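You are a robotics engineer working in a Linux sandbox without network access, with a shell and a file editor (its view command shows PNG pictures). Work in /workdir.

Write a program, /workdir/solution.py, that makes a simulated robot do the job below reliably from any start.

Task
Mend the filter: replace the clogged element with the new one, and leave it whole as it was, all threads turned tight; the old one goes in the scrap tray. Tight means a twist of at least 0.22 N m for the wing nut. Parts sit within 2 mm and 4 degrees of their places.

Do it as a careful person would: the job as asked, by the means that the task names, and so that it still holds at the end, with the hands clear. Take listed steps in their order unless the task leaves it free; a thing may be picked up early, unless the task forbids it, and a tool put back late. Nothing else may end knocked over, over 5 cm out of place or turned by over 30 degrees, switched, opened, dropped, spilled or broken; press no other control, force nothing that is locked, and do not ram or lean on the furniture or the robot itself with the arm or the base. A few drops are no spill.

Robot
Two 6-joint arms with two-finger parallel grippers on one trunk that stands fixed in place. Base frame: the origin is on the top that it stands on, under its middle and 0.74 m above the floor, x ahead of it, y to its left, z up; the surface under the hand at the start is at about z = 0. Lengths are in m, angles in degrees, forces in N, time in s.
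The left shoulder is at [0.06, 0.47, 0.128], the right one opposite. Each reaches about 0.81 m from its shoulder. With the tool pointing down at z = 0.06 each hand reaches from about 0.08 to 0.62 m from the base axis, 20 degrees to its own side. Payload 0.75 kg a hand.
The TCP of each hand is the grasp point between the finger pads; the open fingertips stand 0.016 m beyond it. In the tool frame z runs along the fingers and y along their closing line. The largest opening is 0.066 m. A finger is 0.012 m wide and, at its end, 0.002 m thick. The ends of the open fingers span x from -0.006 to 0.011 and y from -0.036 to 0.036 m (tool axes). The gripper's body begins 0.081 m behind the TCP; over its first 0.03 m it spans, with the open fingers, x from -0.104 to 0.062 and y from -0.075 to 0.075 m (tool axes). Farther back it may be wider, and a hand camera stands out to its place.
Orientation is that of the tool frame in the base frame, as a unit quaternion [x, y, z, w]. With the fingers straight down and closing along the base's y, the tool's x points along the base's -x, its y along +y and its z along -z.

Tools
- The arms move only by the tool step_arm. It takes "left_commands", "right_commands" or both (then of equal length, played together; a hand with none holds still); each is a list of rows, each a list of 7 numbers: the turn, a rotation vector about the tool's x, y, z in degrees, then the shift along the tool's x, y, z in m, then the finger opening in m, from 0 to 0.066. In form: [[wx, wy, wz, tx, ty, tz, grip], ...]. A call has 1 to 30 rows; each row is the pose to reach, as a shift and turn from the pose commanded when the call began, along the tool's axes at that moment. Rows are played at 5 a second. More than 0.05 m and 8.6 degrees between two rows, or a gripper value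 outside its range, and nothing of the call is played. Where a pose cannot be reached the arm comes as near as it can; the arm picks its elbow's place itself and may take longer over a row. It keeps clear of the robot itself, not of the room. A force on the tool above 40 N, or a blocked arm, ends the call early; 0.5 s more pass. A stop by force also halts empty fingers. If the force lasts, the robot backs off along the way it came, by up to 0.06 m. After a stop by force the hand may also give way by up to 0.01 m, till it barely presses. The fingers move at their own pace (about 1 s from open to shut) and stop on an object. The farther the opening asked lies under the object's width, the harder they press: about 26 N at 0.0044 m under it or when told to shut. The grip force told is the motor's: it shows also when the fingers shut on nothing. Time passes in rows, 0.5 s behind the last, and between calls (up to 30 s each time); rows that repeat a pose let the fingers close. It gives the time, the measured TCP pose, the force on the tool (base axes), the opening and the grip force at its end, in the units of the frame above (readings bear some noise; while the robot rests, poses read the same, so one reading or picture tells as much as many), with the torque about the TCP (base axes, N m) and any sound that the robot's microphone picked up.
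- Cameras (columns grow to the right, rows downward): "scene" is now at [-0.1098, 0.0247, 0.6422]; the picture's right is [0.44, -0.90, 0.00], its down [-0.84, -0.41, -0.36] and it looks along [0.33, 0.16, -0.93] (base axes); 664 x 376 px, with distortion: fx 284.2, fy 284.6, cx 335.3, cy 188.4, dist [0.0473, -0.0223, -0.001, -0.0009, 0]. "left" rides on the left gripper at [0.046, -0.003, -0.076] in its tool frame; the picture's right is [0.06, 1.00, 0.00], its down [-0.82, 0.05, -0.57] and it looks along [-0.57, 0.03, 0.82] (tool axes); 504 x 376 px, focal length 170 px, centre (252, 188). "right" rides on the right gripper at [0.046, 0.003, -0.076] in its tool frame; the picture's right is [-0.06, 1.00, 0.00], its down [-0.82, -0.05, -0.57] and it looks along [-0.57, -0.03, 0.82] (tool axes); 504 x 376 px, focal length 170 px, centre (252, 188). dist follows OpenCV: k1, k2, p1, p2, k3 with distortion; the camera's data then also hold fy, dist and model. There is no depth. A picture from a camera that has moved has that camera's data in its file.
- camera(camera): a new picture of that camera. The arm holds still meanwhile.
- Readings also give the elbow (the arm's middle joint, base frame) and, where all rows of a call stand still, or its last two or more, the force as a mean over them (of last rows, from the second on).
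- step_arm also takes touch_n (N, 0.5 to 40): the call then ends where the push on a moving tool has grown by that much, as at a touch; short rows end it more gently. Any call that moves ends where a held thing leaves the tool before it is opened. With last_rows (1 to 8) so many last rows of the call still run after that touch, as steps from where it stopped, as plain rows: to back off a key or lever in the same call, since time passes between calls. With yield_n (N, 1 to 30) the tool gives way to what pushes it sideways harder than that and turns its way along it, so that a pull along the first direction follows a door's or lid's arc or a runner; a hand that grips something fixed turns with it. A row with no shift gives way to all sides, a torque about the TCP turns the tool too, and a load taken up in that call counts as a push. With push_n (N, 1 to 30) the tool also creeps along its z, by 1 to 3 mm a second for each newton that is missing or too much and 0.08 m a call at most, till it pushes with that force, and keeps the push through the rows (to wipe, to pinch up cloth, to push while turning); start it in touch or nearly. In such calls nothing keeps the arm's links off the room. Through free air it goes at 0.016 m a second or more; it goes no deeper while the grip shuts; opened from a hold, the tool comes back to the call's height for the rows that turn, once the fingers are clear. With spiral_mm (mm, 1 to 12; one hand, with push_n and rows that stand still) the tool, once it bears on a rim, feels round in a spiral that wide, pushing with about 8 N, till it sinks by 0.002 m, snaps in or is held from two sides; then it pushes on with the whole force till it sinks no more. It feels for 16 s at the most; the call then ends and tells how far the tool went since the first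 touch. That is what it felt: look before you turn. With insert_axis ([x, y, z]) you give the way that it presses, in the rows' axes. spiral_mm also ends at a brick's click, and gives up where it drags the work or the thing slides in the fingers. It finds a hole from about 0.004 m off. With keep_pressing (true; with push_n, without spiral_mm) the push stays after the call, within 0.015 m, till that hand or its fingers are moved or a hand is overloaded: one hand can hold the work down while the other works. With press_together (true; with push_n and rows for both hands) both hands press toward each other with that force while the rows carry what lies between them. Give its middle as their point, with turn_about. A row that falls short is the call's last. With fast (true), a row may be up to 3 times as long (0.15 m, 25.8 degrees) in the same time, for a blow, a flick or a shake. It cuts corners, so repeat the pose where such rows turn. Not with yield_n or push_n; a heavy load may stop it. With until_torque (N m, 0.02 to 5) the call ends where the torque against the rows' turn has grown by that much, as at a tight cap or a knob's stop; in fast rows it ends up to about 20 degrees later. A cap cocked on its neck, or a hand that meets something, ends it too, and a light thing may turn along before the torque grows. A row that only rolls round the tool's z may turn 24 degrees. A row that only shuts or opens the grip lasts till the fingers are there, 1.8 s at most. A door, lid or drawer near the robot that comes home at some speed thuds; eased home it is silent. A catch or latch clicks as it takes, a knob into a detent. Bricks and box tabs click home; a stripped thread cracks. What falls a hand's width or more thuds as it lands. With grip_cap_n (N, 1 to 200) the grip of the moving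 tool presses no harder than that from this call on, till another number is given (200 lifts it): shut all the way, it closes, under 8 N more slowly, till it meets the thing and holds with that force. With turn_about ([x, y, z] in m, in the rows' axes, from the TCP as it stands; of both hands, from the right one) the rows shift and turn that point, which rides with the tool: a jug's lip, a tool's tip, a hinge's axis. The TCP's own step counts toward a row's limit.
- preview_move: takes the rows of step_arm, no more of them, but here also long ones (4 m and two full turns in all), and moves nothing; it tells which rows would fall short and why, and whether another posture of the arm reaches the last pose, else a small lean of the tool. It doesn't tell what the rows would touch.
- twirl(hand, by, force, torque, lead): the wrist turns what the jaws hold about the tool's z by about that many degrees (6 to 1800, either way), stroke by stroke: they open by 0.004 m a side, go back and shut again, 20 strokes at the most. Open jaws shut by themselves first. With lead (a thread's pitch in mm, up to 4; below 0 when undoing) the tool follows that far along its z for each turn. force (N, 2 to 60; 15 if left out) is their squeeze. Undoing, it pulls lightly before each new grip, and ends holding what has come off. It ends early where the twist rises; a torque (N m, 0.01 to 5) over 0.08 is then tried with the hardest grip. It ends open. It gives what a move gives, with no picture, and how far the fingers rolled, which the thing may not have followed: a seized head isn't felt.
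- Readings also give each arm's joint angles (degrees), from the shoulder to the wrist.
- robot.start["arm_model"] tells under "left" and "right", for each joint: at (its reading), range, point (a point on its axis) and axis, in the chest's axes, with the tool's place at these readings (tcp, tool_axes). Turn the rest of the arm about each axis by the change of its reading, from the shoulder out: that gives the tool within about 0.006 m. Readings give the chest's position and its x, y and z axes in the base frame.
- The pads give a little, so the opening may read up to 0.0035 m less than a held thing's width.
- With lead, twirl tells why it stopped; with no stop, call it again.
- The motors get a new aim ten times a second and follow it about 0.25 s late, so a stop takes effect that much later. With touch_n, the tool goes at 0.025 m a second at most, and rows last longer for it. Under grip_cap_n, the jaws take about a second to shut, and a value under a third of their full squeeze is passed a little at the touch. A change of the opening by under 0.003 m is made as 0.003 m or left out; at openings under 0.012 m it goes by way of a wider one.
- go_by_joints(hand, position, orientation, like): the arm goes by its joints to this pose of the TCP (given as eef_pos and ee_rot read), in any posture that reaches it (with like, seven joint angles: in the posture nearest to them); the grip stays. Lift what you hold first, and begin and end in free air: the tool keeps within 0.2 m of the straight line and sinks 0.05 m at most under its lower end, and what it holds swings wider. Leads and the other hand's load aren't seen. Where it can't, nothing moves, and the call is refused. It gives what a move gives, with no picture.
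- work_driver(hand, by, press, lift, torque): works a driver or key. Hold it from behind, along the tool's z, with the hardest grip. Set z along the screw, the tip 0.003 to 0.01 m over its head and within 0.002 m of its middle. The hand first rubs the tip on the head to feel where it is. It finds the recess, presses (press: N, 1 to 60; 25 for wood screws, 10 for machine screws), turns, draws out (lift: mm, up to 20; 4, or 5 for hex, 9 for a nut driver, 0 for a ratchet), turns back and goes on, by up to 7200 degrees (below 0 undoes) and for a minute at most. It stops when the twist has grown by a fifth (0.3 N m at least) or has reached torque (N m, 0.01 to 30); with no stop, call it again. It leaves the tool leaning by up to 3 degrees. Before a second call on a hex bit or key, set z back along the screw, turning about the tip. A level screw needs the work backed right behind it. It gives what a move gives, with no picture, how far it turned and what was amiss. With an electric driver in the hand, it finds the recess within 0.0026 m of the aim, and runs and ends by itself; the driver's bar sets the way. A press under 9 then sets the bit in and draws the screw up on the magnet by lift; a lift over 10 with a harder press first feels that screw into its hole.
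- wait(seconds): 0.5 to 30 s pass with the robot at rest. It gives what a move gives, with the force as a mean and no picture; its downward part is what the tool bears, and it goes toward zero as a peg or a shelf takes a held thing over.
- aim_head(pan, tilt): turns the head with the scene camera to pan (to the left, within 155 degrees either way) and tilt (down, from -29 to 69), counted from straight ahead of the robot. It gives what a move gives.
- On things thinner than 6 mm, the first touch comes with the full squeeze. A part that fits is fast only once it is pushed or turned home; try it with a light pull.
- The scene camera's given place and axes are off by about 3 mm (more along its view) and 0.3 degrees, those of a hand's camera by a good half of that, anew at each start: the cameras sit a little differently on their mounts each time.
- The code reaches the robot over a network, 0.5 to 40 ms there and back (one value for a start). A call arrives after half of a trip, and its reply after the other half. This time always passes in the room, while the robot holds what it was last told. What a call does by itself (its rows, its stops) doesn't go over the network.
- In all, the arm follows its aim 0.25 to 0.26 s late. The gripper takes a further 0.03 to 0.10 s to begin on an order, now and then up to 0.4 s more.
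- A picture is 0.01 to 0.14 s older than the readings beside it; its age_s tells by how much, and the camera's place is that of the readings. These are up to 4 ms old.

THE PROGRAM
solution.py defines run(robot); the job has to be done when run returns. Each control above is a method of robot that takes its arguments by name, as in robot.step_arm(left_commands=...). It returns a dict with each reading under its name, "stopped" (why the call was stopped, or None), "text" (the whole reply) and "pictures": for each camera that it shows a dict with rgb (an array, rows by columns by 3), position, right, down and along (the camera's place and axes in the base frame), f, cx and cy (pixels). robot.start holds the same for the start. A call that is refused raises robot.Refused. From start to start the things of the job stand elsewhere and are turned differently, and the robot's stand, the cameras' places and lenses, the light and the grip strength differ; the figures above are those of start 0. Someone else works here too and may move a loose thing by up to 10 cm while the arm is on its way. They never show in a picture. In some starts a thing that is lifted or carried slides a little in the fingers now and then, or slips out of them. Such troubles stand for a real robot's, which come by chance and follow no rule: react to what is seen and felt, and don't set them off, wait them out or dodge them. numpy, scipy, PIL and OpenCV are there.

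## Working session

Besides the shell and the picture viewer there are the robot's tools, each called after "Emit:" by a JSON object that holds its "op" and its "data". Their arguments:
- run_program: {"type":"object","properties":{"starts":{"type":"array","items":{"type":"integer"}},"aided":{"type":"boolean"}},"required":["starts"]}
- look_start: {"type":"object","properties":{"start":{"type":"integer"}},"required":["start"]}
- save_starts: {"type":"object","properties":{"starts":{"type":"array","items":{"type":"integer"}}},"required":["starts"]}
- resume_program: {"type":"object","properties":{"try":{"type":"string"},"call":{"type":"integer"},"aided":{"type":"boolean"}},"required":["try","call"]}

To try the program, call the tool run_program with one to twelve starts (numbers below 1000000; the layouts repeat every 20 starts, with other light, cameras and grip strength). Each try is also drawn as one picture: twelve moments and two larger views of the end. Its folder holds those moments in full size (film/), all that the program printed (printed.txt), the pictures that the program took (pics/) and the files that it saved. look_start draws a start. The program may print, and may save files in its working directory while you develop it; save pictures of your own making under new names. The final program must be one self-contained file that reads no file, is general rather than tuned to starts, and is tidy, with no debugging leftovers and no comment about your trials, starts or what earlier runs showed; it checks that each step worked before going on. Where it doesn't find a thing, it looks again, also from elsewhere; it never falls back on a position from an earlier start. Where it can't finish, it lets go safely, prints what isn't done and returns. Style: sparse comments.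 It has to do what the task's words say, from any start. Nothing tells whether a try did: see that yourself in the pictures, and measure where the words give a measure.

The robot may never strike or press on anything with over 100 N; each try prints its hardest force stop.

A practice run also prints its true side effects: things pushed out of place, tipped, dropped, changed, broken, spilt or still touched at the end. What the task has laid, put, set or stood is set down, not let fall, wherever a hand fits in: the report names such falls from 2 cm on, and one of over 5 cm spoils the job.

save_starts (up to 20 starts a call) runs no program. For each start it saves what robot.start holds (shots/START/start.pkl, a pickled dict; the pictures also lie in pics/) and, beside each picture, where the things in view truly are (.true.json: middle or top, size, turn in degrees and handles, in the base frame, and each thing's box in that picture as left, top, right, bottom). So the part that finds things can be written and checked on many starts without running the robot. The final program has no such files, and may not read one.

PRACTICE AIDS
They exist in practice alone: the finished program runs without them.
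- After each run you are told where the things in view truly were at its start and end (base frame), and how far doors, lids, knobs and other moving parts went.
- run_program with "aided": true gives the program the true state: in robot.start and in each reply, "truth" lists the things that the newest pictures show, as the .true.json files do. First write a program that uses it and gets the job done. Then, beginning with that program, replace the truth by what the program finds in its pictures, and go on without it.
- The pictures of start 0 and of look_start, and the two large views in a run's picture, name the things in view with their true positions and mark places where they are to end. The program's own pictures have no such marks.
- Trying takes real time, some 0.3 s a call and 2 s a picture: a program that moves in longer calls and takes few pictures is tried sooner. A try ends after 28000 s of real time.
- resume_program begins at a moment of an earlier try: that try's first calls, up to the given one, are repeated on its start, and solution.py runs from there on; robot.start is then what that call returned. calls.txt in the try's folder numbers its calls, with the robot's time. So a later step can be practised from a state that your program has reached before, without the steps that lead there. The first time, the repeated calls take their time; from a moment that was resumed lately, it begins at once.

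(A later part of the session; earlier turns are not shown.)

```bash
cd /workdir; ls; ls runs | tail -20; for d in runs/033_*; do echo "== $d"; W=200 ./o $(basename $d) "Trouble|thud|Not done|Traceback|spiral"; done
```

```text
__pycache__
dev
final_last.py
last
m0.png
m1.png
m2.png
mk
mkfinal
o
pics
py
runs
shots
solution.py
start0
truth.txt
z1.png
030_start310
030_start311
030_start312
030_start315
030_start316
030_start318
031_start306
032_start306
033_start311
033_start400
033_start403
033_start405
033_start408
033_start413
033_start414
033_start417
033_start419
033_start422
033_start426
033_start431
== runs/033_start311
== runs/033_start400
== runs/033_start403
[138] Trouble: something is in the way under the clogged element.
== runs/033_start405
== runs/033_start408
== runs/033_start413
[228] Trouble: the wing nut isn't where it was.
== runs/033_start414
== runs/033_start417
== runs/033_start419
== runs/033_start422
== runs/033_start426
[98] Trouble: the cover slipped out of the fingers.
[111] Trouble: the collar slipped out of the fingers.
== runs/033_start431
```

```bash
cd /workdir; cat mkfinal; cat mk; wc -l dev/core.py dev/models.py dev/arm.py dev/job.py
```

```text
#!/bin/bash
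cd /workdir; cat dev/core.py dev/models.py dev/arm.py dev/job.py | grep -v "# DEV" > solution.py; python3 -m py_compile solution.py; cp solution.py final_last.py
#!/bin/bash
cd /workdir; cat dev/core.py dev/models.py dev/arm.py dev/job.py dev/devtail.py dev/$1.py > solution.py; python3 -m py_compile solution.py
  293 dev/core.py
  258 dev/models.py
  282 dev/arm.py
  795 dev/job.py
 1628 total
```

```bash
cd /workdir; ./mkfinal; sed -n 1,560p solution.py
```

```text
"""Replaces the filter's clogged element with the new one."""
import copy
import functools
import itertools

import cv2
import numpy as np
from scipy.optimize import least_squares
from scipy.spatial.transform import Rotation as Rot

MM = 0.001
UP = np.array([0.0, 0.0, 1.0])
CUBE = np.array(list(itertools.product((-1.0, 1.0), repeat=3)))


class Trouble(Exception):
    pass


# Poses are 4 x 4 matrices; small motions are [x, y, z in m, rotation vector in degrees].

def frame(position=(0, 0, 0), axes=None):
    T = np.eye(4)
    T[:3, 3] = position
    if axes is not None:
        T[:3, :3] = axes
    return T


def inv(T):
    return frame(-T[:3, :3].T @ T[:3, 3], T[:3, :3].T)


def carry(T, points):
    return np.asarray(points) @ T[:3, :3].T + T[:3, 3]


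def turn(degrees):
    return Rot.from_rotvec(np.radians(degrees)).as_matrix()


def turn_of(axes):
    return np.degrees(Rot.from_matrix(axes).as_rotvec())


def twist(x):
    return frame(x[:3], turn(x[3:]))


def untwist(T):
    return np.r_[T[:3, 3], turn_of(T[:3, :3])]


def moved(T, shift):
    return frame(shift) @ T


def gap(a, b):
    """The shift and turn, in base axes, from pose a to pose b."""
    return np.r_[b[:3, 3] - a[:3, 3], turn_of(b[:3, :3] @ a[:3, :3].T)]


def swing(a, b):
    """The least turn from one direction to another."""
    return turn(unit(np.cross(a, b)) * np.degrees(np.arccos(np.clip(a @ b, -1, 1))))


def upright(position, yaw=0.0):
    return frame(position, turn([0, 0, yaw]))


def heading(v):
    return float(np.degrees(np.arctan2(v[1], v[0])))


def wrapped(degrees, period=360):
    return (degrees + period / 2) % period - period / 2


def unit(v):
    return v / np.maximum(np.linalg.norm(v, axis=-1, keepdims=True), 1e-12)


def norm(v):
    return float(np.linalg.norm(v))


def spread(x, y, z, *degrees):
    return np.array([x * MM, y * MM, z * MM, *degrees])


# Pictures

ANY, BLUE, DARK, BRASS, RED = range(5)
TINTS = np.array([[0, 0, 0], [0, 1, 0], [-1, 0, 0], [0, -1, -1], [0, 0, 1]], np.float32)


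class Picture:
    """An undistorted picture, balanced so that the bench is a neutral grey of about 1."""

    def __init__(self, data):
        rgb = np.ascontiguousarray(data["rgb"]).astype(np.float32)
        self.f = np.array([data["f"], data.get("fy", data["f"])])
        self.centre = np.array([data["cx"], data["cy"]]) - 0.5
        if "dist" in data:
            K = np.array([[self.f[0], 0, self.centre[0]], [0, self.f[1], self.centre[1]], [0, 0, 1]])
            rgb = cv2.undistort(rgb, K, np.array(data["dist"], float))
        axes = np.column_stack([data["right"], data["down"], data["along"]])
        self.camera = frame(data["position"], Rot.from_matrix(axes).as_matrix())
        sample = rgb[::4, ::4].reshape(-1, 3)
        light = sample.mean(1)
        rgb /= np.median(sample[light > np.percentile(light, 55)], axis=0).astype(np.float32)
        r, g, b = np.moveaxis(cv2.GaussianBlur(rgb, (0, 0), 0.7), 2, 0)
        self.light = (r + g + b) / 3
        self.layers = np.dstack([self.light, b - r, r - g])
        self.clear = np.pad(np.ones_like(self.light[3:-3, 3:-3]), 3)

    def pixels(self, points):
        return self.centre + self.f * points[..., :2] / np.maximum(points[..., 2:], 1e-3)

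    def project(self, points):
        return self.pixels(carry(inv(self.camera), points))

    def sample(self, image, uv):
        flat = np.clip(uv, -9999, 9999).astype(np.float32).reshape(-1, uv.shape[-2], 2)
        got = cv2.remap(image, flat, None, cv2.INTER_LINEAR, borderMode=cv2.BORDER_REPLICATE)
        return got.reshape(uv.shape[:-1] + image.shape[2:])

    def patch(self, uv):
        """A mask of the convex hull of some pixels."""
        mask = np.zeros(self.light.shape, np.uint8)
        return cv2.fillConvexPoly(mask, cv2.convexHull(np.round(np.clip(uv, -3000, 3000)).astype(np.int32)), 1) > 0

    def without(self, hulls):
        """A copy that shows nothing where these bodies are."""
        pic = copy.copy(self)
        pic.clear = self.clear * ~np.any([self.clear == 0] + [self.patch(self.project(hull)) for hull in hulls], axis=0)
        vars(pic).pop("fields", None)
        return pic

    def colours(self):
        """For each kind, the pixels that have its colour."""
        blue, brass, red = (self.layers @ TINTS[kind] / (self.light + 0.15) for kind in (BLUE, BRASS, RED))
        plain = (np.abs(blue) < 0.25) & (np.abs(red) < 0.2)
        return [plain & (self.light > 0.4), blue > 0.45, self.light < 0.5,
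                (brass > 0.2) & (brass > red), (red > 0.45) & (red > 2.5 * brass)]

    def slopes(self):
        smooth = cv2.GaussianBlur(self.layers, (0, 0), 0.6)
        slope = cv2.Sobel(smooth, -1, 1, 0) + 1j * cv2.Sobel(smooth, -1, 0, 1)
        return slope / (8 * (smooth[..., :1] + 0.25))

    def busy(self):
        return np.abs(self.slopes).max(2) > 0.06

    def fields(self):
        """For each kind, the outward direction of such an edge at each pixel; for ANY with its angle doubled."""
        doubled = (self.slopes ** 2).sum(2)
        fields = [doubled / (np.abs(doubled) + 0.012 ** 2)]
        fields += [v / (np.abs(v) + 0.025) for v in (-self.slopes @ tint for tint in TINTS[1:])]
        return [np.dstack([v.real, v.imag]).astype(np.float32) * self.clear[..., None] for v in fields]


# Edge models: each row is a point, its outward direction, the direction along the edge and the kind inside it.

def edges(points, outward, along, kind):
    n = len(points)
    return np.column_stack([points, np.broadcast_to(outward, (n, 3)), np.broadcast_to(along, (n, 3)), np.full(n, kind)])


def ring(radius, z, count, kind=ANY, centre=(0, 0), sign=1):
    a = (np.arange(count) + 0.5) * 2 * np.pi / count
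    out = np.column_stack([np.cos(a), np.sin(a), 0 * a])
    return edges(radius * out + [*centre, z], sign * out, np.cross(UP, out), kind)


def line(a, b, outward, count, kind=ANY):
    a, b = np.array(a, float), np.array(b, float)
    return edges(a + np.outer((np.arange(count) + 0.5) / count, b - a), outward, unit(b - a), kind)


def placed(curve, T):
    return np.hstack([carry(T, curve[:, :3]), curve[:, 3:6] @ T[:3, :3].T, curve[:, 6:9] @ T[:3, :3].T, curve[:, 9:]])


def facing(curve, eye):
    return np.einsum("ij,ij->i", eye - curve[:, :3], curve[:, 3:6]) > 0


def behind_can(points, eye, radius, low, high):
    """Which points an upright cylinder at the origin hides from the eye."""
    d = eye - points
    dz = np.where(np.abs(d[:, 2]) < 1e-9, 1e-9, d[:, 2])
    t0, t1 = np.sort([(low - points[:, 2]) / dz, (high - points[:, 2]) / dz], axis=0)
    t0, t1 = np.maximum(t0, 0), np.minimum(t1, 1)
    t = np.clip(-np.einsum("ij,ij->i", points[:, :2], d[:, :2]) / np.maximum((d[:, :2] ** 2).sum(1), 1e-12), t0, t1)
    return (t1 > t0) & (np.linalg.norm(points[:, :2] + t[:, None] * d[:, :2], axis=1) < radius)


def behind_box(points, eye, low, high):
    d = eye - points
    d = np.where(np.abs(d) < 1e-9, 1e-9, d)
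    t = np.sort([(np.array(low) - points) / d, (np.array(high) - points) / d], axis=0)
    return np.minimum(t[1].min(1), 1) > np.maximum(t[0].max(1), 0)


def project_edges(pic, curve, T):
    curve = placed(curve, T)
    points = curve[:, :3]
    uv = pic.pixels(points)
    normal = unit(pic.pixels(points + 1e-4 * curve[:, 6:9]) - uv)[:, ::-1] * [1, -1]
    out = pic.pixels(points + 1e-4 * curve[:, 3:6]) - uv
    return points, uv, normal * np.where((normal * out).sum(1) < 0, -1, 1)[:, None]


def seek_edges(pic, uv, normal, kind, reach):
    """For each point, the offset along its normal of the best edge nearby, and that edge's contrast."""
    s = np.arange(-np.ceil(2 * reach) - 2, np.ceil(2 * reach) + 2.01, 0.5)
    profile = pic.sample(pic.layers, uv[:, None] + s[None, :, None] * normal[:, None])
    step = profile[:, :-4] - profile[:, 4:]
    strength = np.where(kind[:, None] == ANY, np.linalg.norm(step, axis=2), np.maximum((step * TINTS[kind, None]).sum(2), 0))
    a, b, c = strength[:, :-2], strength[:, 1:-1], strength[:, 2:]
    s = s[3:-3]
    contrast = b / (0.25 + (profile[:, 1:-5, 0] + profile[:, 5:-1, 0]) / 2)
    score = np.where((b >= a) & (b > c), contrast / (contrast + 0.1) * np.exp(-0.5 * (s / reach) ** 2), 0)
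    i, k = np.arange(len(uv)), score.argmax(1)
    fine = 0.25 * (a - c)[i, k] / np.minimum((a - 2 * b + c)[i, k], -1e-9)
    return s[k] + np.clip(fine, -0.25, 0.25), np.where(score[i, k] > 0, contrast[i, k], 0)


class Fit:
    """A model's pose, refined against a picture's edges.

    The model moves in the pivot frame, where deviation is the prior's about the guess.
    share is the part of its visible edge that the picture confirms.
    """

    def __init__(self, pic, model, guess, deviation, pivot=None, start=None, reaches=(3, 2.5, 2, 1.5, 1.2, 1, 1)):
        pivot = guess if pivot is None else pivot
        local = inv(pivot) @ guess
        x = np.zeros(6) if start is None else untwist(inv(pivot) @ start @ inv(local))
        base = inv(pic.camera) @ pivot
        prior = np.diag(1 / deviation ** 2)
        self.pose, self.share = guess, 0.0
        for reach in reaches:
            centre = base @ twist(x)
            curve = model(inv(centre @ local)[:3, 3])
            points, uv, normal = project_edges(pic, curve, centre @ local)
            seen = (pic.sample(pic.clear, uv) > 0.99) & (points[:, 2] > 0.01)
            if seen.sum() < max(12, 0.3 * len(curve)):
                return
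            curve, points, uv, normal = curve[seen], points[seen], uv[seen], normal[seen]
            offset, contrast = seek_edges(pic, uv, normal, curve[:, 9].astype(int), reach)
            pull = normal * pic.f / points[:, 2:]
            pull = np.column_stack([pull, -(pull * points[:, :2]).sum(1) / points[:, 2]])
            J = np.hstack([pull @ base[:3, :3], np.radians(np.cross(points - centre[:3, 3], pull) @ base[:3, :3])])
            trust = np.clip((contrast - 0.025) / 0.08, 0, 1)
            dx = np.zeros(6)
            for _ in range(5):
                w = 2 * trust / (1 + ((offset - J @ dx) / (0.45 * reach)) ** 2) ** 2
                information = J.T @ (w[:, None] * J) + prior
                dx = np.linalg.solve(information, J.T @ (w * offset) - prior @ x)
            x = x + dx
        self.pose = pivot @ twist(x) @ local
        self.share = float(np.mean(trust * (np.abs(offset - J @ dx) < 0.9)))
        self.covariance = np.linalg.inv(information)
        self.uv = uv


def best_shift(pic, model, pose, reach, axes=np.eye(3)[:2]):
    """Slides a model along two axes till its edges lie best on the picture's. Returns the score and the pose."""
    T = inv(pic.camera) @ pose
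    curve = model(inv(T)[:3, 3])
    points, _, normal = project_edges(pic, curve, T)
    if points[:, 2].min() < 0.02:
        return 0.0, pose
    steps = np.linspace(-reach, reach, 2 * min(int(reach * pic.f[0] / points[:, 2].mean() / 1.3) + 1, 40) + 1)
    shifts = np.stack(np.meshgrid(steps, steps), -1).reshape(-1, 2) @ axes
    uv = pic.pixels(points + (shifts @ pic.camera[:3, :3])[:, None])
    score = 0
    for kind in np.unique(curve[:, 9]).astype(int):
        chosen = curve[:, 9] == kind
        x, y = normal[chosen].T
        wanted = np.column_stack([x * x - y * y, 2 * x * y] if kind == ANY else [x, y])
        score = score + (pic.sample(pic.fields[kind], uv[:, chosen]) * wanted).sum((1, 2))
    score = score / np.maximum(pic.sample(pic.clear, uv).sum(1), 0.7 * len(curve))
    return float(score.max()), moved(pose, shifts[score.argmax()])


def can_sides(eye, radius, low, high, kind, count):
    distance = norm(eye[:2])
    if distance < 1.05 * radius:
        return np.zeros((0, 10))
    length = (high - low) * distance / norm(eye - [0, 0, (low + high) / 2])
    angles = np.arctan2(eye[1], eye[0]) + np.array([1, -1]) * np.arccos(radius / distance)
    return np.vstack([line(radius * out + low * UP, radius * out + high * UP, out, int(count * length / radius / 6) + 1, kind)
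                      for out in np.column_stack([np.cos(angles), np.sin(angles), 0 * angles])])


def can_outline(eye, radius, low, high, kind, count):
    """The outline of an upright cylinder as the eye sees it."""
    rim = ring(radius, 0, count, kind)
    front = facing(rim, eye)
    rims = [(rim + [0, 0, z, 0, 0, up, 0, 0, 0, 0])[front != ((eye[2] - z) * up > 0)] for z, up in ((low, -1), (high, 1))]
    return np.vstack(rims + [can_sides(eye, radius, low, high, kind, count)])


def band(eye, radius, low, high, kind):
    """The near borders of a coloured band round an upright cylinder."""
    rim = ring(radius, 0, 36, kind)
    rim = rim[facing(rim, eye)]
    return np.vstack([edges(rim[:, :3] + z * UP, up * UP, rim[:, 6:9], kind) for z, up in ((low, -1), (high, 1))])


def box_outline(eye, low, high, kind, spacing):
    pieces, corners, axes = [], np.array([low, high]), np.eye(3)
    for k, i, j in itertools.product(range(3), (0, 1), (0, 1)):
        a, b = (k + 1) % 3, (k + 2) % 3
        start = axes[a] * corners[i] + axes[b] * corners[j] + axes[k] * corners[0]
        first, second = axes[a] * (2 * i - 1), axes[b] * (2 * j - 1)
        if ((eye - start) @ first > 0) != ((eye - start) @ second > 0):
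            length = high[k] - low[k]
            pieces.append(line(start, start + axes[k] * length, first + second, int(length / spacing) + 1, kind))
    return np.vstack(pieces)


def rounded(curve, eye, radius):
    side = unit(np.cross(curve[:, 6:9], eye - curve[:, :3]))
    side *= np.sign((side * curve[:, 3:6]).sum(1))[:, None]
    return np.hstack([curve[:, :3] + radius * side, side, curve[:, 6:]])


def beyond(curve, eye):
    return curve[:, :3] + 0.1 * unit(curve[:, :3] - eye)


def hole_edge(eye, radius, length, kind):
    """The mouth of a bore, on whichever end the eye sees."""
    if 0 < eye[2] < length:
        return np.zeros((0, 10))
    return ring(radius, length if eye[2] > length else 0, 14, kind)


def round_box(half_x, half_y, corner, kind):
    quarters = []
    for k, (a, b) in enumerate([(half_x, half_y), (half_y, half_x)] * 2):
        quarter = [line([a, corner - b, 0], [a, b - corner, 0], [1, 0, 0], 14, kind), ring(corner, 0, 12, kind, (a - corner, b - corner))[:3]]
        quarters.append(placed(np.vstack(quarter), upright([0, 0, 0], 90 * k)))
    return np.vstack(quarters)


PLATE = round_box(46.1 * MM, 55.8 * MM, 6.1 * MM, BLUE)
TRAY_RIM = round_box(55 * MM, 70 * MM, 8 * MM, RED)
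SCREWS_AND_GASKET = np.vstack([ring(4.7 * MM, 6.6 * MM, 8, BLUE, (i * 37.85 * MM, j * 47.85 * MM), -1) for i in (1, -1) for j in (1, -1)]
                              + [ring(29.7 * MM, 25 * MM, 40, BLUE, sign=-1)])
PORT = (CUBE * [10, 12, 9.5] + [0, 45, 16.5]) * MM
NUT_HULL = np.vstack([ring(8.5 * MM, z * MM, 36)[:, :3] for z in (0, 10.8)] + [(CUBE * [20, 2, 9.4] + 9.9 * UP) * MM])
NUT_FALLS = [turn_of(turn([tilt, 0, 0]) @ turn([0, 0, roll])) for tilt, roll in ((90, 0), (90, 19), (90, -19), (90, 90), (127, 0), (180, 0))]


def base_edges(eye):
    plate = PLATE.copy()
    plate[:, 2] = np.where(facing(plate, eye), 0, 5.4 * MM)
    curve = np.vstack([plate, SCREWS_AND_GASKET])
    points = curve[:, :3]
    block = behind_box(points, eye, [-0.036, -0.036, 0], [0.036, 0.036, 0.024])
    ports = behind_box(points, eye, [-0.009, -0.056, 0.008], [0.009, 0.056, 0.025])
    return curve[~(block | ports | behind_can(points, eye, 0.025, 0.03, 0.035))]


def tray_edges(eye):
    rim = TRAY_RIM.copy()
    rim[:, 2] = np.where(facing(rim, eye), 0, 0.03)
    return rim


def nut_edges(eye):
    radius, height, rounding = 8.72 * MM, 10.75 * MM, 1.1 * MM
    hub = np.vstack([can_outline(eye, radius, 0, height, BRASS, 28), hole_edge(eye, 4.44 * MM, 9.8 * MM, DARK)])
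    wings = []
    for left, right in ((9.3, 18.56), (-18.56, -9.3)):
        low, high = np.array([[left, -1.13, 1.5], [right, 1.13, 18.1]]) * MM
        points = np.where(hub[:, 9:] == BRASS, beyond(hub, eye), hub[:, :3])
        hub = hub[~behind_box(points, eye, low - 1.6 * rounding, high + 1.6 * rounding)]
        wing = rounded(box_outline(eye, low, high, BRASS, 1.7 * MM), eye, rounding)
        wings.append(wing[~behind_can(beyond(wing, eye), eye, radius + 0.6 * MM, 0, height)])
    return np.vstack([hub, *wings])


def collar_edges(eye):
    return np.vstack([can_outline(eye, 16.6 * MM, 0, 10.1 * MM, BRASS, 44), hole_edge(eye, 6.54 * MM, 9.6 * MM, ANY)])


def element_edges(eye, kind):
    foot, pleats, head = cans = np.array([[20.5, 0, 1.5], [20.1, 1.5, 55.3], [20.55, 55.3, 56]]) * MM
    curve = np.vstack([can_outline(eye, *foot, ANY, 40), can_outline(eye, *head, ANY, 40), can_sides(eye, *pleats, kind, 40)])
    hidden = [behind_can(curve[:, :3], eye, radius - 0.5 * MM, low, high) for radius, low, high in cans]
    caps = [band(eye, pleats[0], 4.3 * MM, 51.7 * MM, kind)] if abs(eye[2] - 28 * MM) < 0.8 * norm(eye[:2]) else []
    return np.vstack([curve[~np.any(hidden, axis=0)], hole_edge(eye, 6.7 * MM, 55.8 * MM, DARK), *caps])


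def cover_edges(eye):
    radius, top = 27.65 * MM, 77.6 * MM
    outline = rounded(can_outline(eye, radius - MM, 0.9 * MM, 75.3 * MM, ANY, 56), eye, MM)
    if eye[2] > top:
        return np.vstack([outline, ring(5.67 * MM, top, 14, DARK)])
    seam = 0.004 * norm(eye - top * UP)
    mouth = [ring(24.5 * MM, 0, 28, DARK)] if eye[2] < -0.15 * norm(eye) else []
    return np.vstack([outline, band(eye, radius, 73 * MM - seam, 73 * MM + seam, DARK), *mouth])


def finger_edges(opening):
    front, back, heel, nail, bend, knuckle = np.array(
        [[6.3, 0.2, 16.1], [-1.9, 0.0, 15.75], [-26.2, 6.7, -51.3], [7.4, 2.0, 17.1], [18.8, 24.7, -37.7], [24.25, 0, -43.96]]
    ) * MM + [0, opening / 2, 0]
    one = np.vstack([
        line(0.85 * front + 0.15 * back, 0.15 * front + 0.85 * back, [0, -1, 0], 5, DARK),
        line(0.97 * back + 0.03 * heel, 0.1 * back + 0.9 * heel, [0, -1, 0], 24, DARK),
        line(0.96 * nail + 0.04 * bend, 0.15 * nail + 0.85 * bend, [1, 0, 0.5], 24, DARK),
        line(knuckle + [0, 0.019, 0], knuckle + [0, 0.025, 0], [1, 0, 1], 8, DARK),
    ])
    return np.vstack([one, placed(one, np.diag([1.0, -1, 1, 1]))])


def finger_mask(pic, tool, opening):
    outline = np.array([[7.5, -1, 17.5], [-3, -1, 17], [-28, 5.5, -51], [-45, 6, -80], [10, 45, -70], [27, 45, -44],
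                        [25, 20, -43], [19.5, 24, -36], [8.5, 2.5, 18]]) * MM + [0, opening / 2, 0]
    mask = np.zeros(pic.light.shape, np.uint8)
    for side in (1, -1):
        uv = pic.project(carry(tool, outline * [1, side, 1]))
        cv2.fillPoly(mask, [np.round(np.clip(uv, -3000, 3000)).astype(np.int32)], 1)
    return cv2.dilate(mask, np.ones((3, 3), np.uint8)) > 0


class Thing:
    """Something that the cameras can find. Its frame is at the middle of its foot."""

    def __init__(self, name, radius, height, model, colour, coloured, yaws=(0,)):
        self.name, self.radius, self.height = name, radius, height
        self.model, self.colour, self.coloured, self.yaws = model, colour, coloured, yaws
        self.pose, self.level = None, 0.0
        self.fallen = self.sighted = False

    @property
    def middle(self):
        return carry(self.pose, self.height / 2 * UP)

    @property
    def spot(self):
        """The point under its middle of the surface that it rests on."""
        return np.r_[self.middle[:2], self.level]

    def box(self, half_width):
        return (CUBE + UP) * [half_width, half_width, self.height / 2]

    def attitudes(self):
        return [upright([0, 0, 0], yaw) for yaw in self.yaws]

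    def looks_right(self, pic, fit):
        inside = pic.patch(fit.uv) & (pic.clear > 0)
        return inside.any() and pic.colours[self.colour][inside].mean() >= self.coloured

    def search(self, pic, places, reach, taken=()):
        """The best fit within reach of any of these places, or None. It can't be in the taken discs of the bench."""
        corners = self.box(reach + self.radius / 2)
        attitudes, guesses, found = self.attitudes(), [], []
        for place in places:
            region = pic.patch(pic.project(corners + place)) & (pic.clear > 0)
            if pic.colours[self.colour][region].sum() >= 6 and pic.busy[region].any():
                guesses += [(*best_shift(pic, self.model, moved(attitude, place), reach), place[2]) for attitude in attitudes]
        guesses = [(score, pose, level) for score, pose, level in guesses if level > 0.01
                   or all(norm((carry(pose, self.height / 2 * UP) - spot)[:2]) > radius for spot, radius in taken)]
        for score, pose, level in sorted(guesses, key=lambda guess: -guess[0])[:20 if self.fallen else 6]:
            if score > 0.15:
                yaw = 10 if len(self.yaws) > 1 or abs(pose[2, 2]) < 0.9 else 0.01
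                tilt = 3 if self.fallen else 0.4
                fit = Fit(pic, self.model, pose, spread(6, 6, 1.5, tilt, tilt, yaw), frame(carry(pose, self.height / 2 * UP)))
                if fit.share > 0.3 and self.looks_right(pic, fit):
                    fit.score, fit.level = best_shift(pic, self.model, fit.pose, 0)[0], level
                    found.append(fit)
        known = UP if self.pose is None else self.pose[:3, 2]
        return max(found, key=lambda fit: fit.score + fit.share + 0.04 * fit.pose[:3, 2] @ known, default=None)


class Part(Thing):
    """A part of the filter.

    seat is its foot's height on the rod, grip the height above its foot at which the pads hold it,
    and falls lists the tilts in which it can come to lie.
    """

    def __init__(self, name, radius, height, model, colour, coloured, seat, grip, width, falls=([90, 0, 0],), yaws=(0,)):
        super().__init__(name, radius, height, model, colour, coloured, yaws)
        self.seat, self.grip, self.width, self.falls = seat, grip, width, falls
        self.two_way = len(falls) == 1
        self.hull = np.vstack([ring(width / 2, z, 36)[:, :3] for z in (0, height)])
        self.held = None

    @property
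    def stands(self):
        return self.pose[2, 2] > 0.95

    def resting(self, axes, spot):
        return frame(spot - np.r_[axes[:2, 2] * self.height / 2, (self.hull @ axes[2]).min()], axes)

    def attitudes(self):
        tilts = [turn(fall) for fall in self.falls] if self.fallen else []
        first = heading(self.pose[:, 2]) + 90 if self.fallen else 0
        return super().attitudes() + [self.resting(turn([0, 0, first + yaw]) @ tilt, np.zeros(3)) for tilt in tilts
                                      for yaw in (self.yaws if tilt[2, 2] < -0.99 else range(0, 180 if self.two_way else 360, 12))]

    def gripped(self, pose, yaw, pitch=0, bank=0):
        """The tool pose that holds it in this pose, the fingertips clear of what it rests on."""
        height = self.grip if pose[2, 2] > 0.95 else self.height / 2
        tool = pointing_down(carry(pose, height * UP), yaw, pitch) @ frame(axes=turn([bank, 0, 0])) @ frame(-0.01 * UP)
        tips = carry(tool, both_sides(FINGER_POINTS[:2], self.span(inv(tool) @ pose) + 0.01))
        return moved(tool, max(0, carry(pose, self.hull)[:, 2].min() + MM - tips[:, 2].min()) * UP)

    def span(self, held):
        return np.ptp(self.hull @ held[1, :3])

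    def lean(self, held):
        """The pitch of the fingers at which it stands upright when it is held so."""
        return wrapped(-heading([-held[2, 2], held[0, 2]]), 180 if self.two_way else 360)


class Cover(Part):
    def looks_right(self, pic, fit):
        """Its open end is dark inside, its top is not."""
        eye = carry(inv(fit.pose), pic.camera[:3, 3])
        for z, outward in ((0, -1), (self.height, 1)):
            disc = carry(fit.pose, ring(0.02, z, 20)[:, :3])
            end = pic.patch(pic.project(disc)) & (pic.clear > 0)
            if outward * unit(eye - z * UP)[2] > 0.25 and end.any():
                if (np.median(pic.light[end]) < 0.47) != (z == 0):
                    return False
                pic = pic if z else pic.without([disc])
        return super().looks_right(pic, fit)


def places_around(centre, radius, reach):
    """Places whose squares of this reach cover a disc."""
    steps = np.arange(-np.ceil(radius / reach / 2), np.ceil(radius / reach / 2) + 1) * 2 * reach
    return [np.array([centre[0] + x, centre[1] + y, 0]) for x in steps for y in steps if np.hypot(x, y) < radius + reach]


# Arms

OPEN = 0.066
HIGH = 0.21
ROLL_LIMIT = 168
JOINTS = [0, 1, 3, 4, 5, 6]
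# How far each joint's command must lead it to move it backward and forward, and how much that can vary.
LAG = np.array([[-0.3, -1.3, -1.0, -0.1, -0.15, -0.25], [0.3, -0.5, -0.1, 0.1, 0.1, 0.25]])
LAG_PLAY = np.array([0.35, 0.7, 0.5, 0.35, 0.35, 0.4])
FINGER_POINTS = np.array([[-3, 3, 16], [7, 3, 16], [0, 9, 0], [-18, 15, -25], [16, 21, -25], [-28, 12, -51], [25, 25, -44], [25, 44, -50], [-30, 44, -55]])
```

```bash
cd /workdir; W=220 ./o 033_start426 | sed -n 1,140p; cat runs/033_start426/printed.txt | tail -30
```

```text
[4] found filter [ 310.02 -123.38 0. ] 0.698
[4] found scrap tray [214.82 76.85 0. ] 0.824
[4] found new element [316.33 -27.43 0. ] 0.726
[6] mount 0.85 [-0.96 -1.31 0.24 0. -0.02 0.03]
[15] on rod wing nut 0.59 0.84 [ 0.4 -0.44 105.53 -0.03 -0.07 90.47]
[18] on rod wing nut 0.59 0.9 [ -0.81 0.65 105.48 0.11 0.09 90.11]
[19] closed wing nut 0.016 0.017 [ 1.05 0.09 16.09]
[20] stroke 180 0.807 106.292 [0.5, 2.6, -5.7] [ 0.16 -0.08 -0.11] 34.9
[24] on rod wing nut 0.62 0.89 [ -0.89 0.38 106.26 0.16 0.16 89.01]
[25] closed wing nut 0.016 0.017 [ 0.43 0.09 17.03]
[26] stroke 180 0.599 106.859 [-2.7, -2.6, -1.8] [ 0.14 -0.11 -0.13] 43.6
[31] closed wing nut 0.016 0.017 [ 0.38 0.11 18.29]
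[32] stroke 180 0.515 107.4 [-1.9, -1.3, -5.6] [ 0.22 -0.19 -0.12] 53.2
[36] on rod wing nut 0.67 0.92 [ -0.84 0.52 107.04 0.07 0.12 88.07]
[38] closed wing nut 0.016 0.017 [ 1.16 -0.08 19.92]
[39] stroke 180 0.714 107.761 [-0.4, 1.8, -4.0] [ 0.26 0.02 -0.12] 62.8
[44] closed wing nut 0.016 0.017 [ 0.47 0.16 16.83]
[45] stroke 180 0.829 108.491 [-1.5, -2.5, -8.2] [ 0.23 -0.15 -0.08] 72.7
[49] closed wing nut 0.016 0.017 [-0.9 -0.19 19.03]
[50] stroke 180 0.592 108.882 [-1.9, -3.7, 0.2] [-0.2 0. -0.1] 81.2
[54] on rod wing nut 0.72 0.9 [ -0.91 -0.54 107.61 0.05 0.05 87.25]
[56] closed wing nut 0.016 0.017 [ 0.29 -0. 17.55]
[57] stroke 180 1.012 108.625 [-0.2, 0.1, -4.9] [ 0.21 -0.05 -0.09] 91.1
[61] closed wing nut 0.016 0.017 [-0.73 0.18 19.82]
[62] stroke 180 0.693 108.928 [1.3, 0.7, -1.4] [-0.11 0.09 -0.13] 99.2
[67] closed wing nut 0.016 0.017 [ 0.95 -0.04 19.01]
[68] stroke 180 0.919 109.781 [1.9, 2.6, -7.8] [ 0.19 -0.03 -0.12] 109.2
[72] on rod wing nut 0.75 0.93 [ -0.88 0.32 110.74 0.07 0.09 85.75]
[73] closed wing nut 0.016 0.017 [ 1.99 -0.01 19.53]
[74] stroke 180 1.219 111.98 [-1.4, -0.7, -9.8] [ 0.26 -0.24 -0.09] 117.9
[79] closed wing nut 0.016 0.017 [ 0.86 0.03 17.72]
[80] stroke 180 5.601 116.965 [1.5, 4.0, -1.5] [-0.07 0.1 -0.11] 127.8
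[83] park wing nut [ 0.17 -0.06 0. ] 90.0 0.0 0.261
[85] load wing nut 0.86 [ 0.04 0.12 0.21 -0.08 0.03 3. ] 0.78 [-1.82 -0.03 1.1 -0.15 1.61 3.08]
[86] lowered [-0.16 0.4 -0.63] [0.4, 0.8, 11.3]
[91] on rod cover 0.89 0.77 [-0.28 -0.67 28.36 -0.2 0.07 0. ]
[93] closed cover 0.055 0.056 [ 0.43 -0.4 70.45]
[96] park cover [ 0.23 -0.24 0. ] 90.0 0.0 0.047
[97] stop: row 14 : the held thing left the tool; the commanded pose is now the measured one
[98] Trouble: the cover slipped out of the fingers.
[103] search cover [(0.636, 0.588, (0.0), ([ 223.19, -238.4 , -0.23, -2.27, 0.55, 0. ])), (0.274, 0.367, (0.099), ([321. , -83.74, 126.62, 87.42, -18.16, -18.51]))]
[105] search cover [(0.658, 0.682, (0.0), ([ 224.1 , -235.57, -0.36, -0.64, -0.47, -0. ])), None]
[107] on rod collar 0.85 0.6 [-0.14 -0.48 89.98 -0.01 -0.02 -0. ]
[109] closed collar 0.033 0.033 [ 0.49 -0.44 18.06]
[110] stop: row 7 : the held thing left the tool; the commanded pose is now the measured one
[111] Trouble: the collar slipped out of the fingers.
[116] on rod collar 0.87 0.73 [-0.28 -0.92 93.05 0. -0.02 0. ]
[118] on rod collar 0.86 0.63 [-0.19 -0.39 90.19 0.02 -0.02 -0. ]
[120] closed collar 0.033 0.033 [ 0.03 -0.83 18.06]
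[123] park collar [ 0.33 -0.26 0. ] -225.0 -0.0 -0.238
[125] load collar 0.55 [ 0.22 -0.43 0.07 0.12 -0.01 -0. ] 0.55 [ 0.32 -0.06 1.86 -0.06 -3.57 -0. ]
[126] lowered [0.12 1.09 0.39] [-0.2, -0.9, 14.4]
[132] on rod clogged element 0.67 0.81 [ 0.22 -0.71 33.21 0.21 -0.33 0. ]
[136] closed clogged element 0.04 0.04 [10.84 -0.49 50.16]
[141] load clogged element 0.85 [ 1.76 0.01 1.05 -0.02 -1.59 0. ] 0.85 [ 1.84 -0.02 1.06 -0.1 -1.79 0. ]
[141] tray (0.703, 0.846, ([ 0.57, -1.85, -4.44, -0.03, 0.03, 1.68]))
[142] lowered [-1.78 1.83 -2.67] [-2.0, -3.2, 7.8]
[149] seen new element 0.73 0.72 [ 1.55 -0.63 0. ] [318.42 -22.53 -1.08 -0.01 0.05 0. ]
[151] seen new element 0.72 0.44 [46.1 20.07 0. ] [364.57 -2.38 -0.89 0.14 -0.06 0. ]
[154] seen new element 0.68 0.58 [0.66 0.36 0. ] [365.2 -2.02 -1.06 0.15 -0.01 -0. ]
[156] seen new element 0.73 0.6 [-0.26 -1.06 0. ] [365. -3. -1.33 0.31 -0.14 -0. ]
[160] closed new element 0.039 0.039 [ 1.78 -0.7 50.34]
[163] load new element 0.71 [-1.22 0.15 -0.1 -0.11 -0.75 0. ] 0.69 [-1.44 0. 0.2 0.08 -2.01 0. ]
[164] aimed [ -0.52 0.19 124.21] [ 0.16 -0.03 0.08]
[165] lowered [ 0.42 1.03 -4.91] [0.7, 0.2, 2.3]
[167] lowered [-0.99 -3.2 3.15] [0.9, -0.1, -0.4]
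[169] lowered [-1.28 -3.62 -0.55] [1.1, 1.3, -0.9]
[173] on rod new element 0.78 0.74 [-0.22 -0.73 34.99 0.22 -0.12 0. ]
[177] seen collar 0.86 0.89 [-0.58 1.75 0. ] [ 330.4 -256.53 -0.8 0.02 0.01 0. ]
[179] seen collar 0.82 0.73 [ 0.4 -0.69 0. ] [ 330.8 -257.23 -0.39 0.03 0.02 -0. ]
[182] closed collar 0.033 0.033 [-0.51 -1.54 16.07]
[185] load collar 0.59 [-0.02 0.13 0.38 -0.15 0.1 -0. ] 0.71 [-0.69 0.02 1.73 -0.4 -1.21 -0. ]
[188] aimed [ -0.49 -0.27 120.69] [ -0.08 -0.08 -45.71]
[189] lowered [-0.18 -0.76 -5.22] [1.5, 1.5, 2.8]
[190] lowered [-0.53 0.79 -2.94] [2.8, 4.7, 10.7]
[194] on rod collar 0.82 0.66 [-0.11 -0.79 89.34 0.01 0. 0. ]
[198] seen cover 0.76 0.66 [ 0.34 -1.23 0. ] [ 224.01 -236.9 -1.42 -0.79 0.16 -0. ]
[200] seen cover 0.78 0.67 [ 0.26 -0.66 0. ] [ 224.97 -237.26 -0.36 -0.35 -0.87 0. ]
[203] closed cover 0.055 0.057 [-1.51 -1.49 68.31]
[206] load cover 0.36 [ 0.75 -0.01 0.17 -0.38 0.44 0. ] 0.71 [ 0.91 -0.22 4.93 -0.78 0.28 0. ]
[212] aimed [ -0.75 0.03 123.41] [-0.27 0.47 -0.06]
[213] lowered [ 0.21 0.03 -5.62] [-0.1, -0.1, 4.7]
[214] lowered [-0.56 0.05 0.18] [-1.3, -1.0, 14.1]
[218] on rod cover 0.85 0.69 [-0.61 -0.59 28.5 -0.14 0.1 0. ]
[222] seen wing nut 0.75 0.85 [0.77 0.61 0. ] [171.75 -57.67 -0.2 0.03 0.02 86.34]
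[224] seen wing nut 0.77 0.94 [-0.08 -0.57 0. ] [171.66 -58.25 -0.2 0.03 0.04 86.58]
[226] closed wing nut 0.016 0.017 [ 0.41 -0.97 15.92]
[229] load wing nut 0.77 [-0.02 0.13 0.08 0.25 -0.02 0.52] 0.79 [-0.13 0.12 1.2 0.37 -1.66 0.47]
[236] aimed [ -0.86 -0.73 120.72] [-0.2 0.33 89.7 ]
[237] lowered [-0.18 0.26 -0.19] [0.9, 0.5, 11.6]
[242] on rod wing nut 0.75 0.9 [ 0.15 0.15 110.2 -0.07 -0.04 71.85]
[244] closed wing nut 0.016 0.017 [ 0.93 -0.91 19.89]
[245] stroke 180 False 109.618 [0.1, 0.2, 10.7] [-0.1 0.03 0.15] 425.3
[249] closed wing nut 0.016 0.017 [-1.88 -0.15 18.07]
[250] stroke 180 False 109.09 [4.9, 6.7, 3.4] [-0.07 0.16 0.13] 434.1
[254] on rod wing nut 0.73 0.89 [ 0.09 -0.18 109.78 -0.18 -0.12 73.49]
[256] closed wing nut 0.016 0.017 [ 1.94 -1.22 20.72]
[257] stroke 180 False 109.099 [-2.6, -4.0, 9.7] [-0.06 -0.05 0.13] 445.8
[262] closed wing nut 0.016 0.017 [ 0.63 -0.02 18.25]
[263] stroke 180 False 108.602 [3.1, 3.1, 10.7] [-0.21 -0.04 0.13] 455.7
[267] on rod wing nut 0.69 0.91 [ 0.25 0.58 107.54 0.03 0.06 75.06]
[269] closed wing nut 0.016 0.017 [-1.18 -0.88 19.44]
[270] stroke 180 True 106.639 [1.5, 1.0, 8.7] [-0.2 0.04 0.13] 469.4
[274] on rod wing nut 0.65 0.92 [ 0.23 0.59 106.61 -0.02 0.01 76.1 ]
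[276] closed wing nut 0.016 0.017 [ 0.92 -0.72 16.97]
[277] stroke 180 True 105.734 [-1.3, -3.0, 6.9] [-0.18 0.05 0.14] 484.9
[281] on rod wing nut 0.62 0.95 [ 0.06 0.42 106.38 -0.07 -0.04 77. ]
[283] closed wing nut 0.016 0.017 [ 0.64 -0.75 20.2 ]
[284] stroke 180 True 105.489 [0.2, 0.1, 11.1] [-0.2 0.17 0.13] 498.5
[288] on rod wing nut 0.6 0.95 [ -0.09 0.31 106.04 0.05 0.04 77.2 ]
[289] closed wing nut 0.016 0.017 [-1.93 -0.71 16.12]
[290] stroke 180 True 105.274 [3.8, 4.9, 6.9] [-0.03 0.15 0.12] 510.6
[294] on rod wing nut 0.59 0.94 [ 0.07 -0.08 105.83 -0.12 -0.12 78.02]
[296] closed wing nut 0.016 0.017 [ 1.55 -0.82 19.46]
[297] stroke 180 True 105.038 [-1.4, -3.5, 8.5] [-0.05 0.01 0.13] 526.0
[301] on rod wing nut 0.6 0.92 [ -0.16 -0.21 105.54 -0.1 -0.08 78.31]
[302] closed wing nut 0.016 0.017 [-1.8 -0.78 17.14]
[303] stop: row 22 : the torque grew by the amount asked; the commanded pose is now the measured one
[304] stroke 180 True 104.436 [-2.2, -3.2, -3.1] [ 0.16 -0.14 -0.08] 540.0
[305] proof 141.77 [-0.15 -0.01 0.38] 0.13
[306] proof 143.389 [-0.27 -0.06 0.46] 0.13
[307] proof 144.845 [ 0.07 -0.04 0.58] 0.13
[310] on rod wing nut 0.7 0.83 [ -0.71 0.4 105.23 0.14 0.15 118.4 ]
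[313] The filter is mended and the clogged element is in the scrap tray.
```

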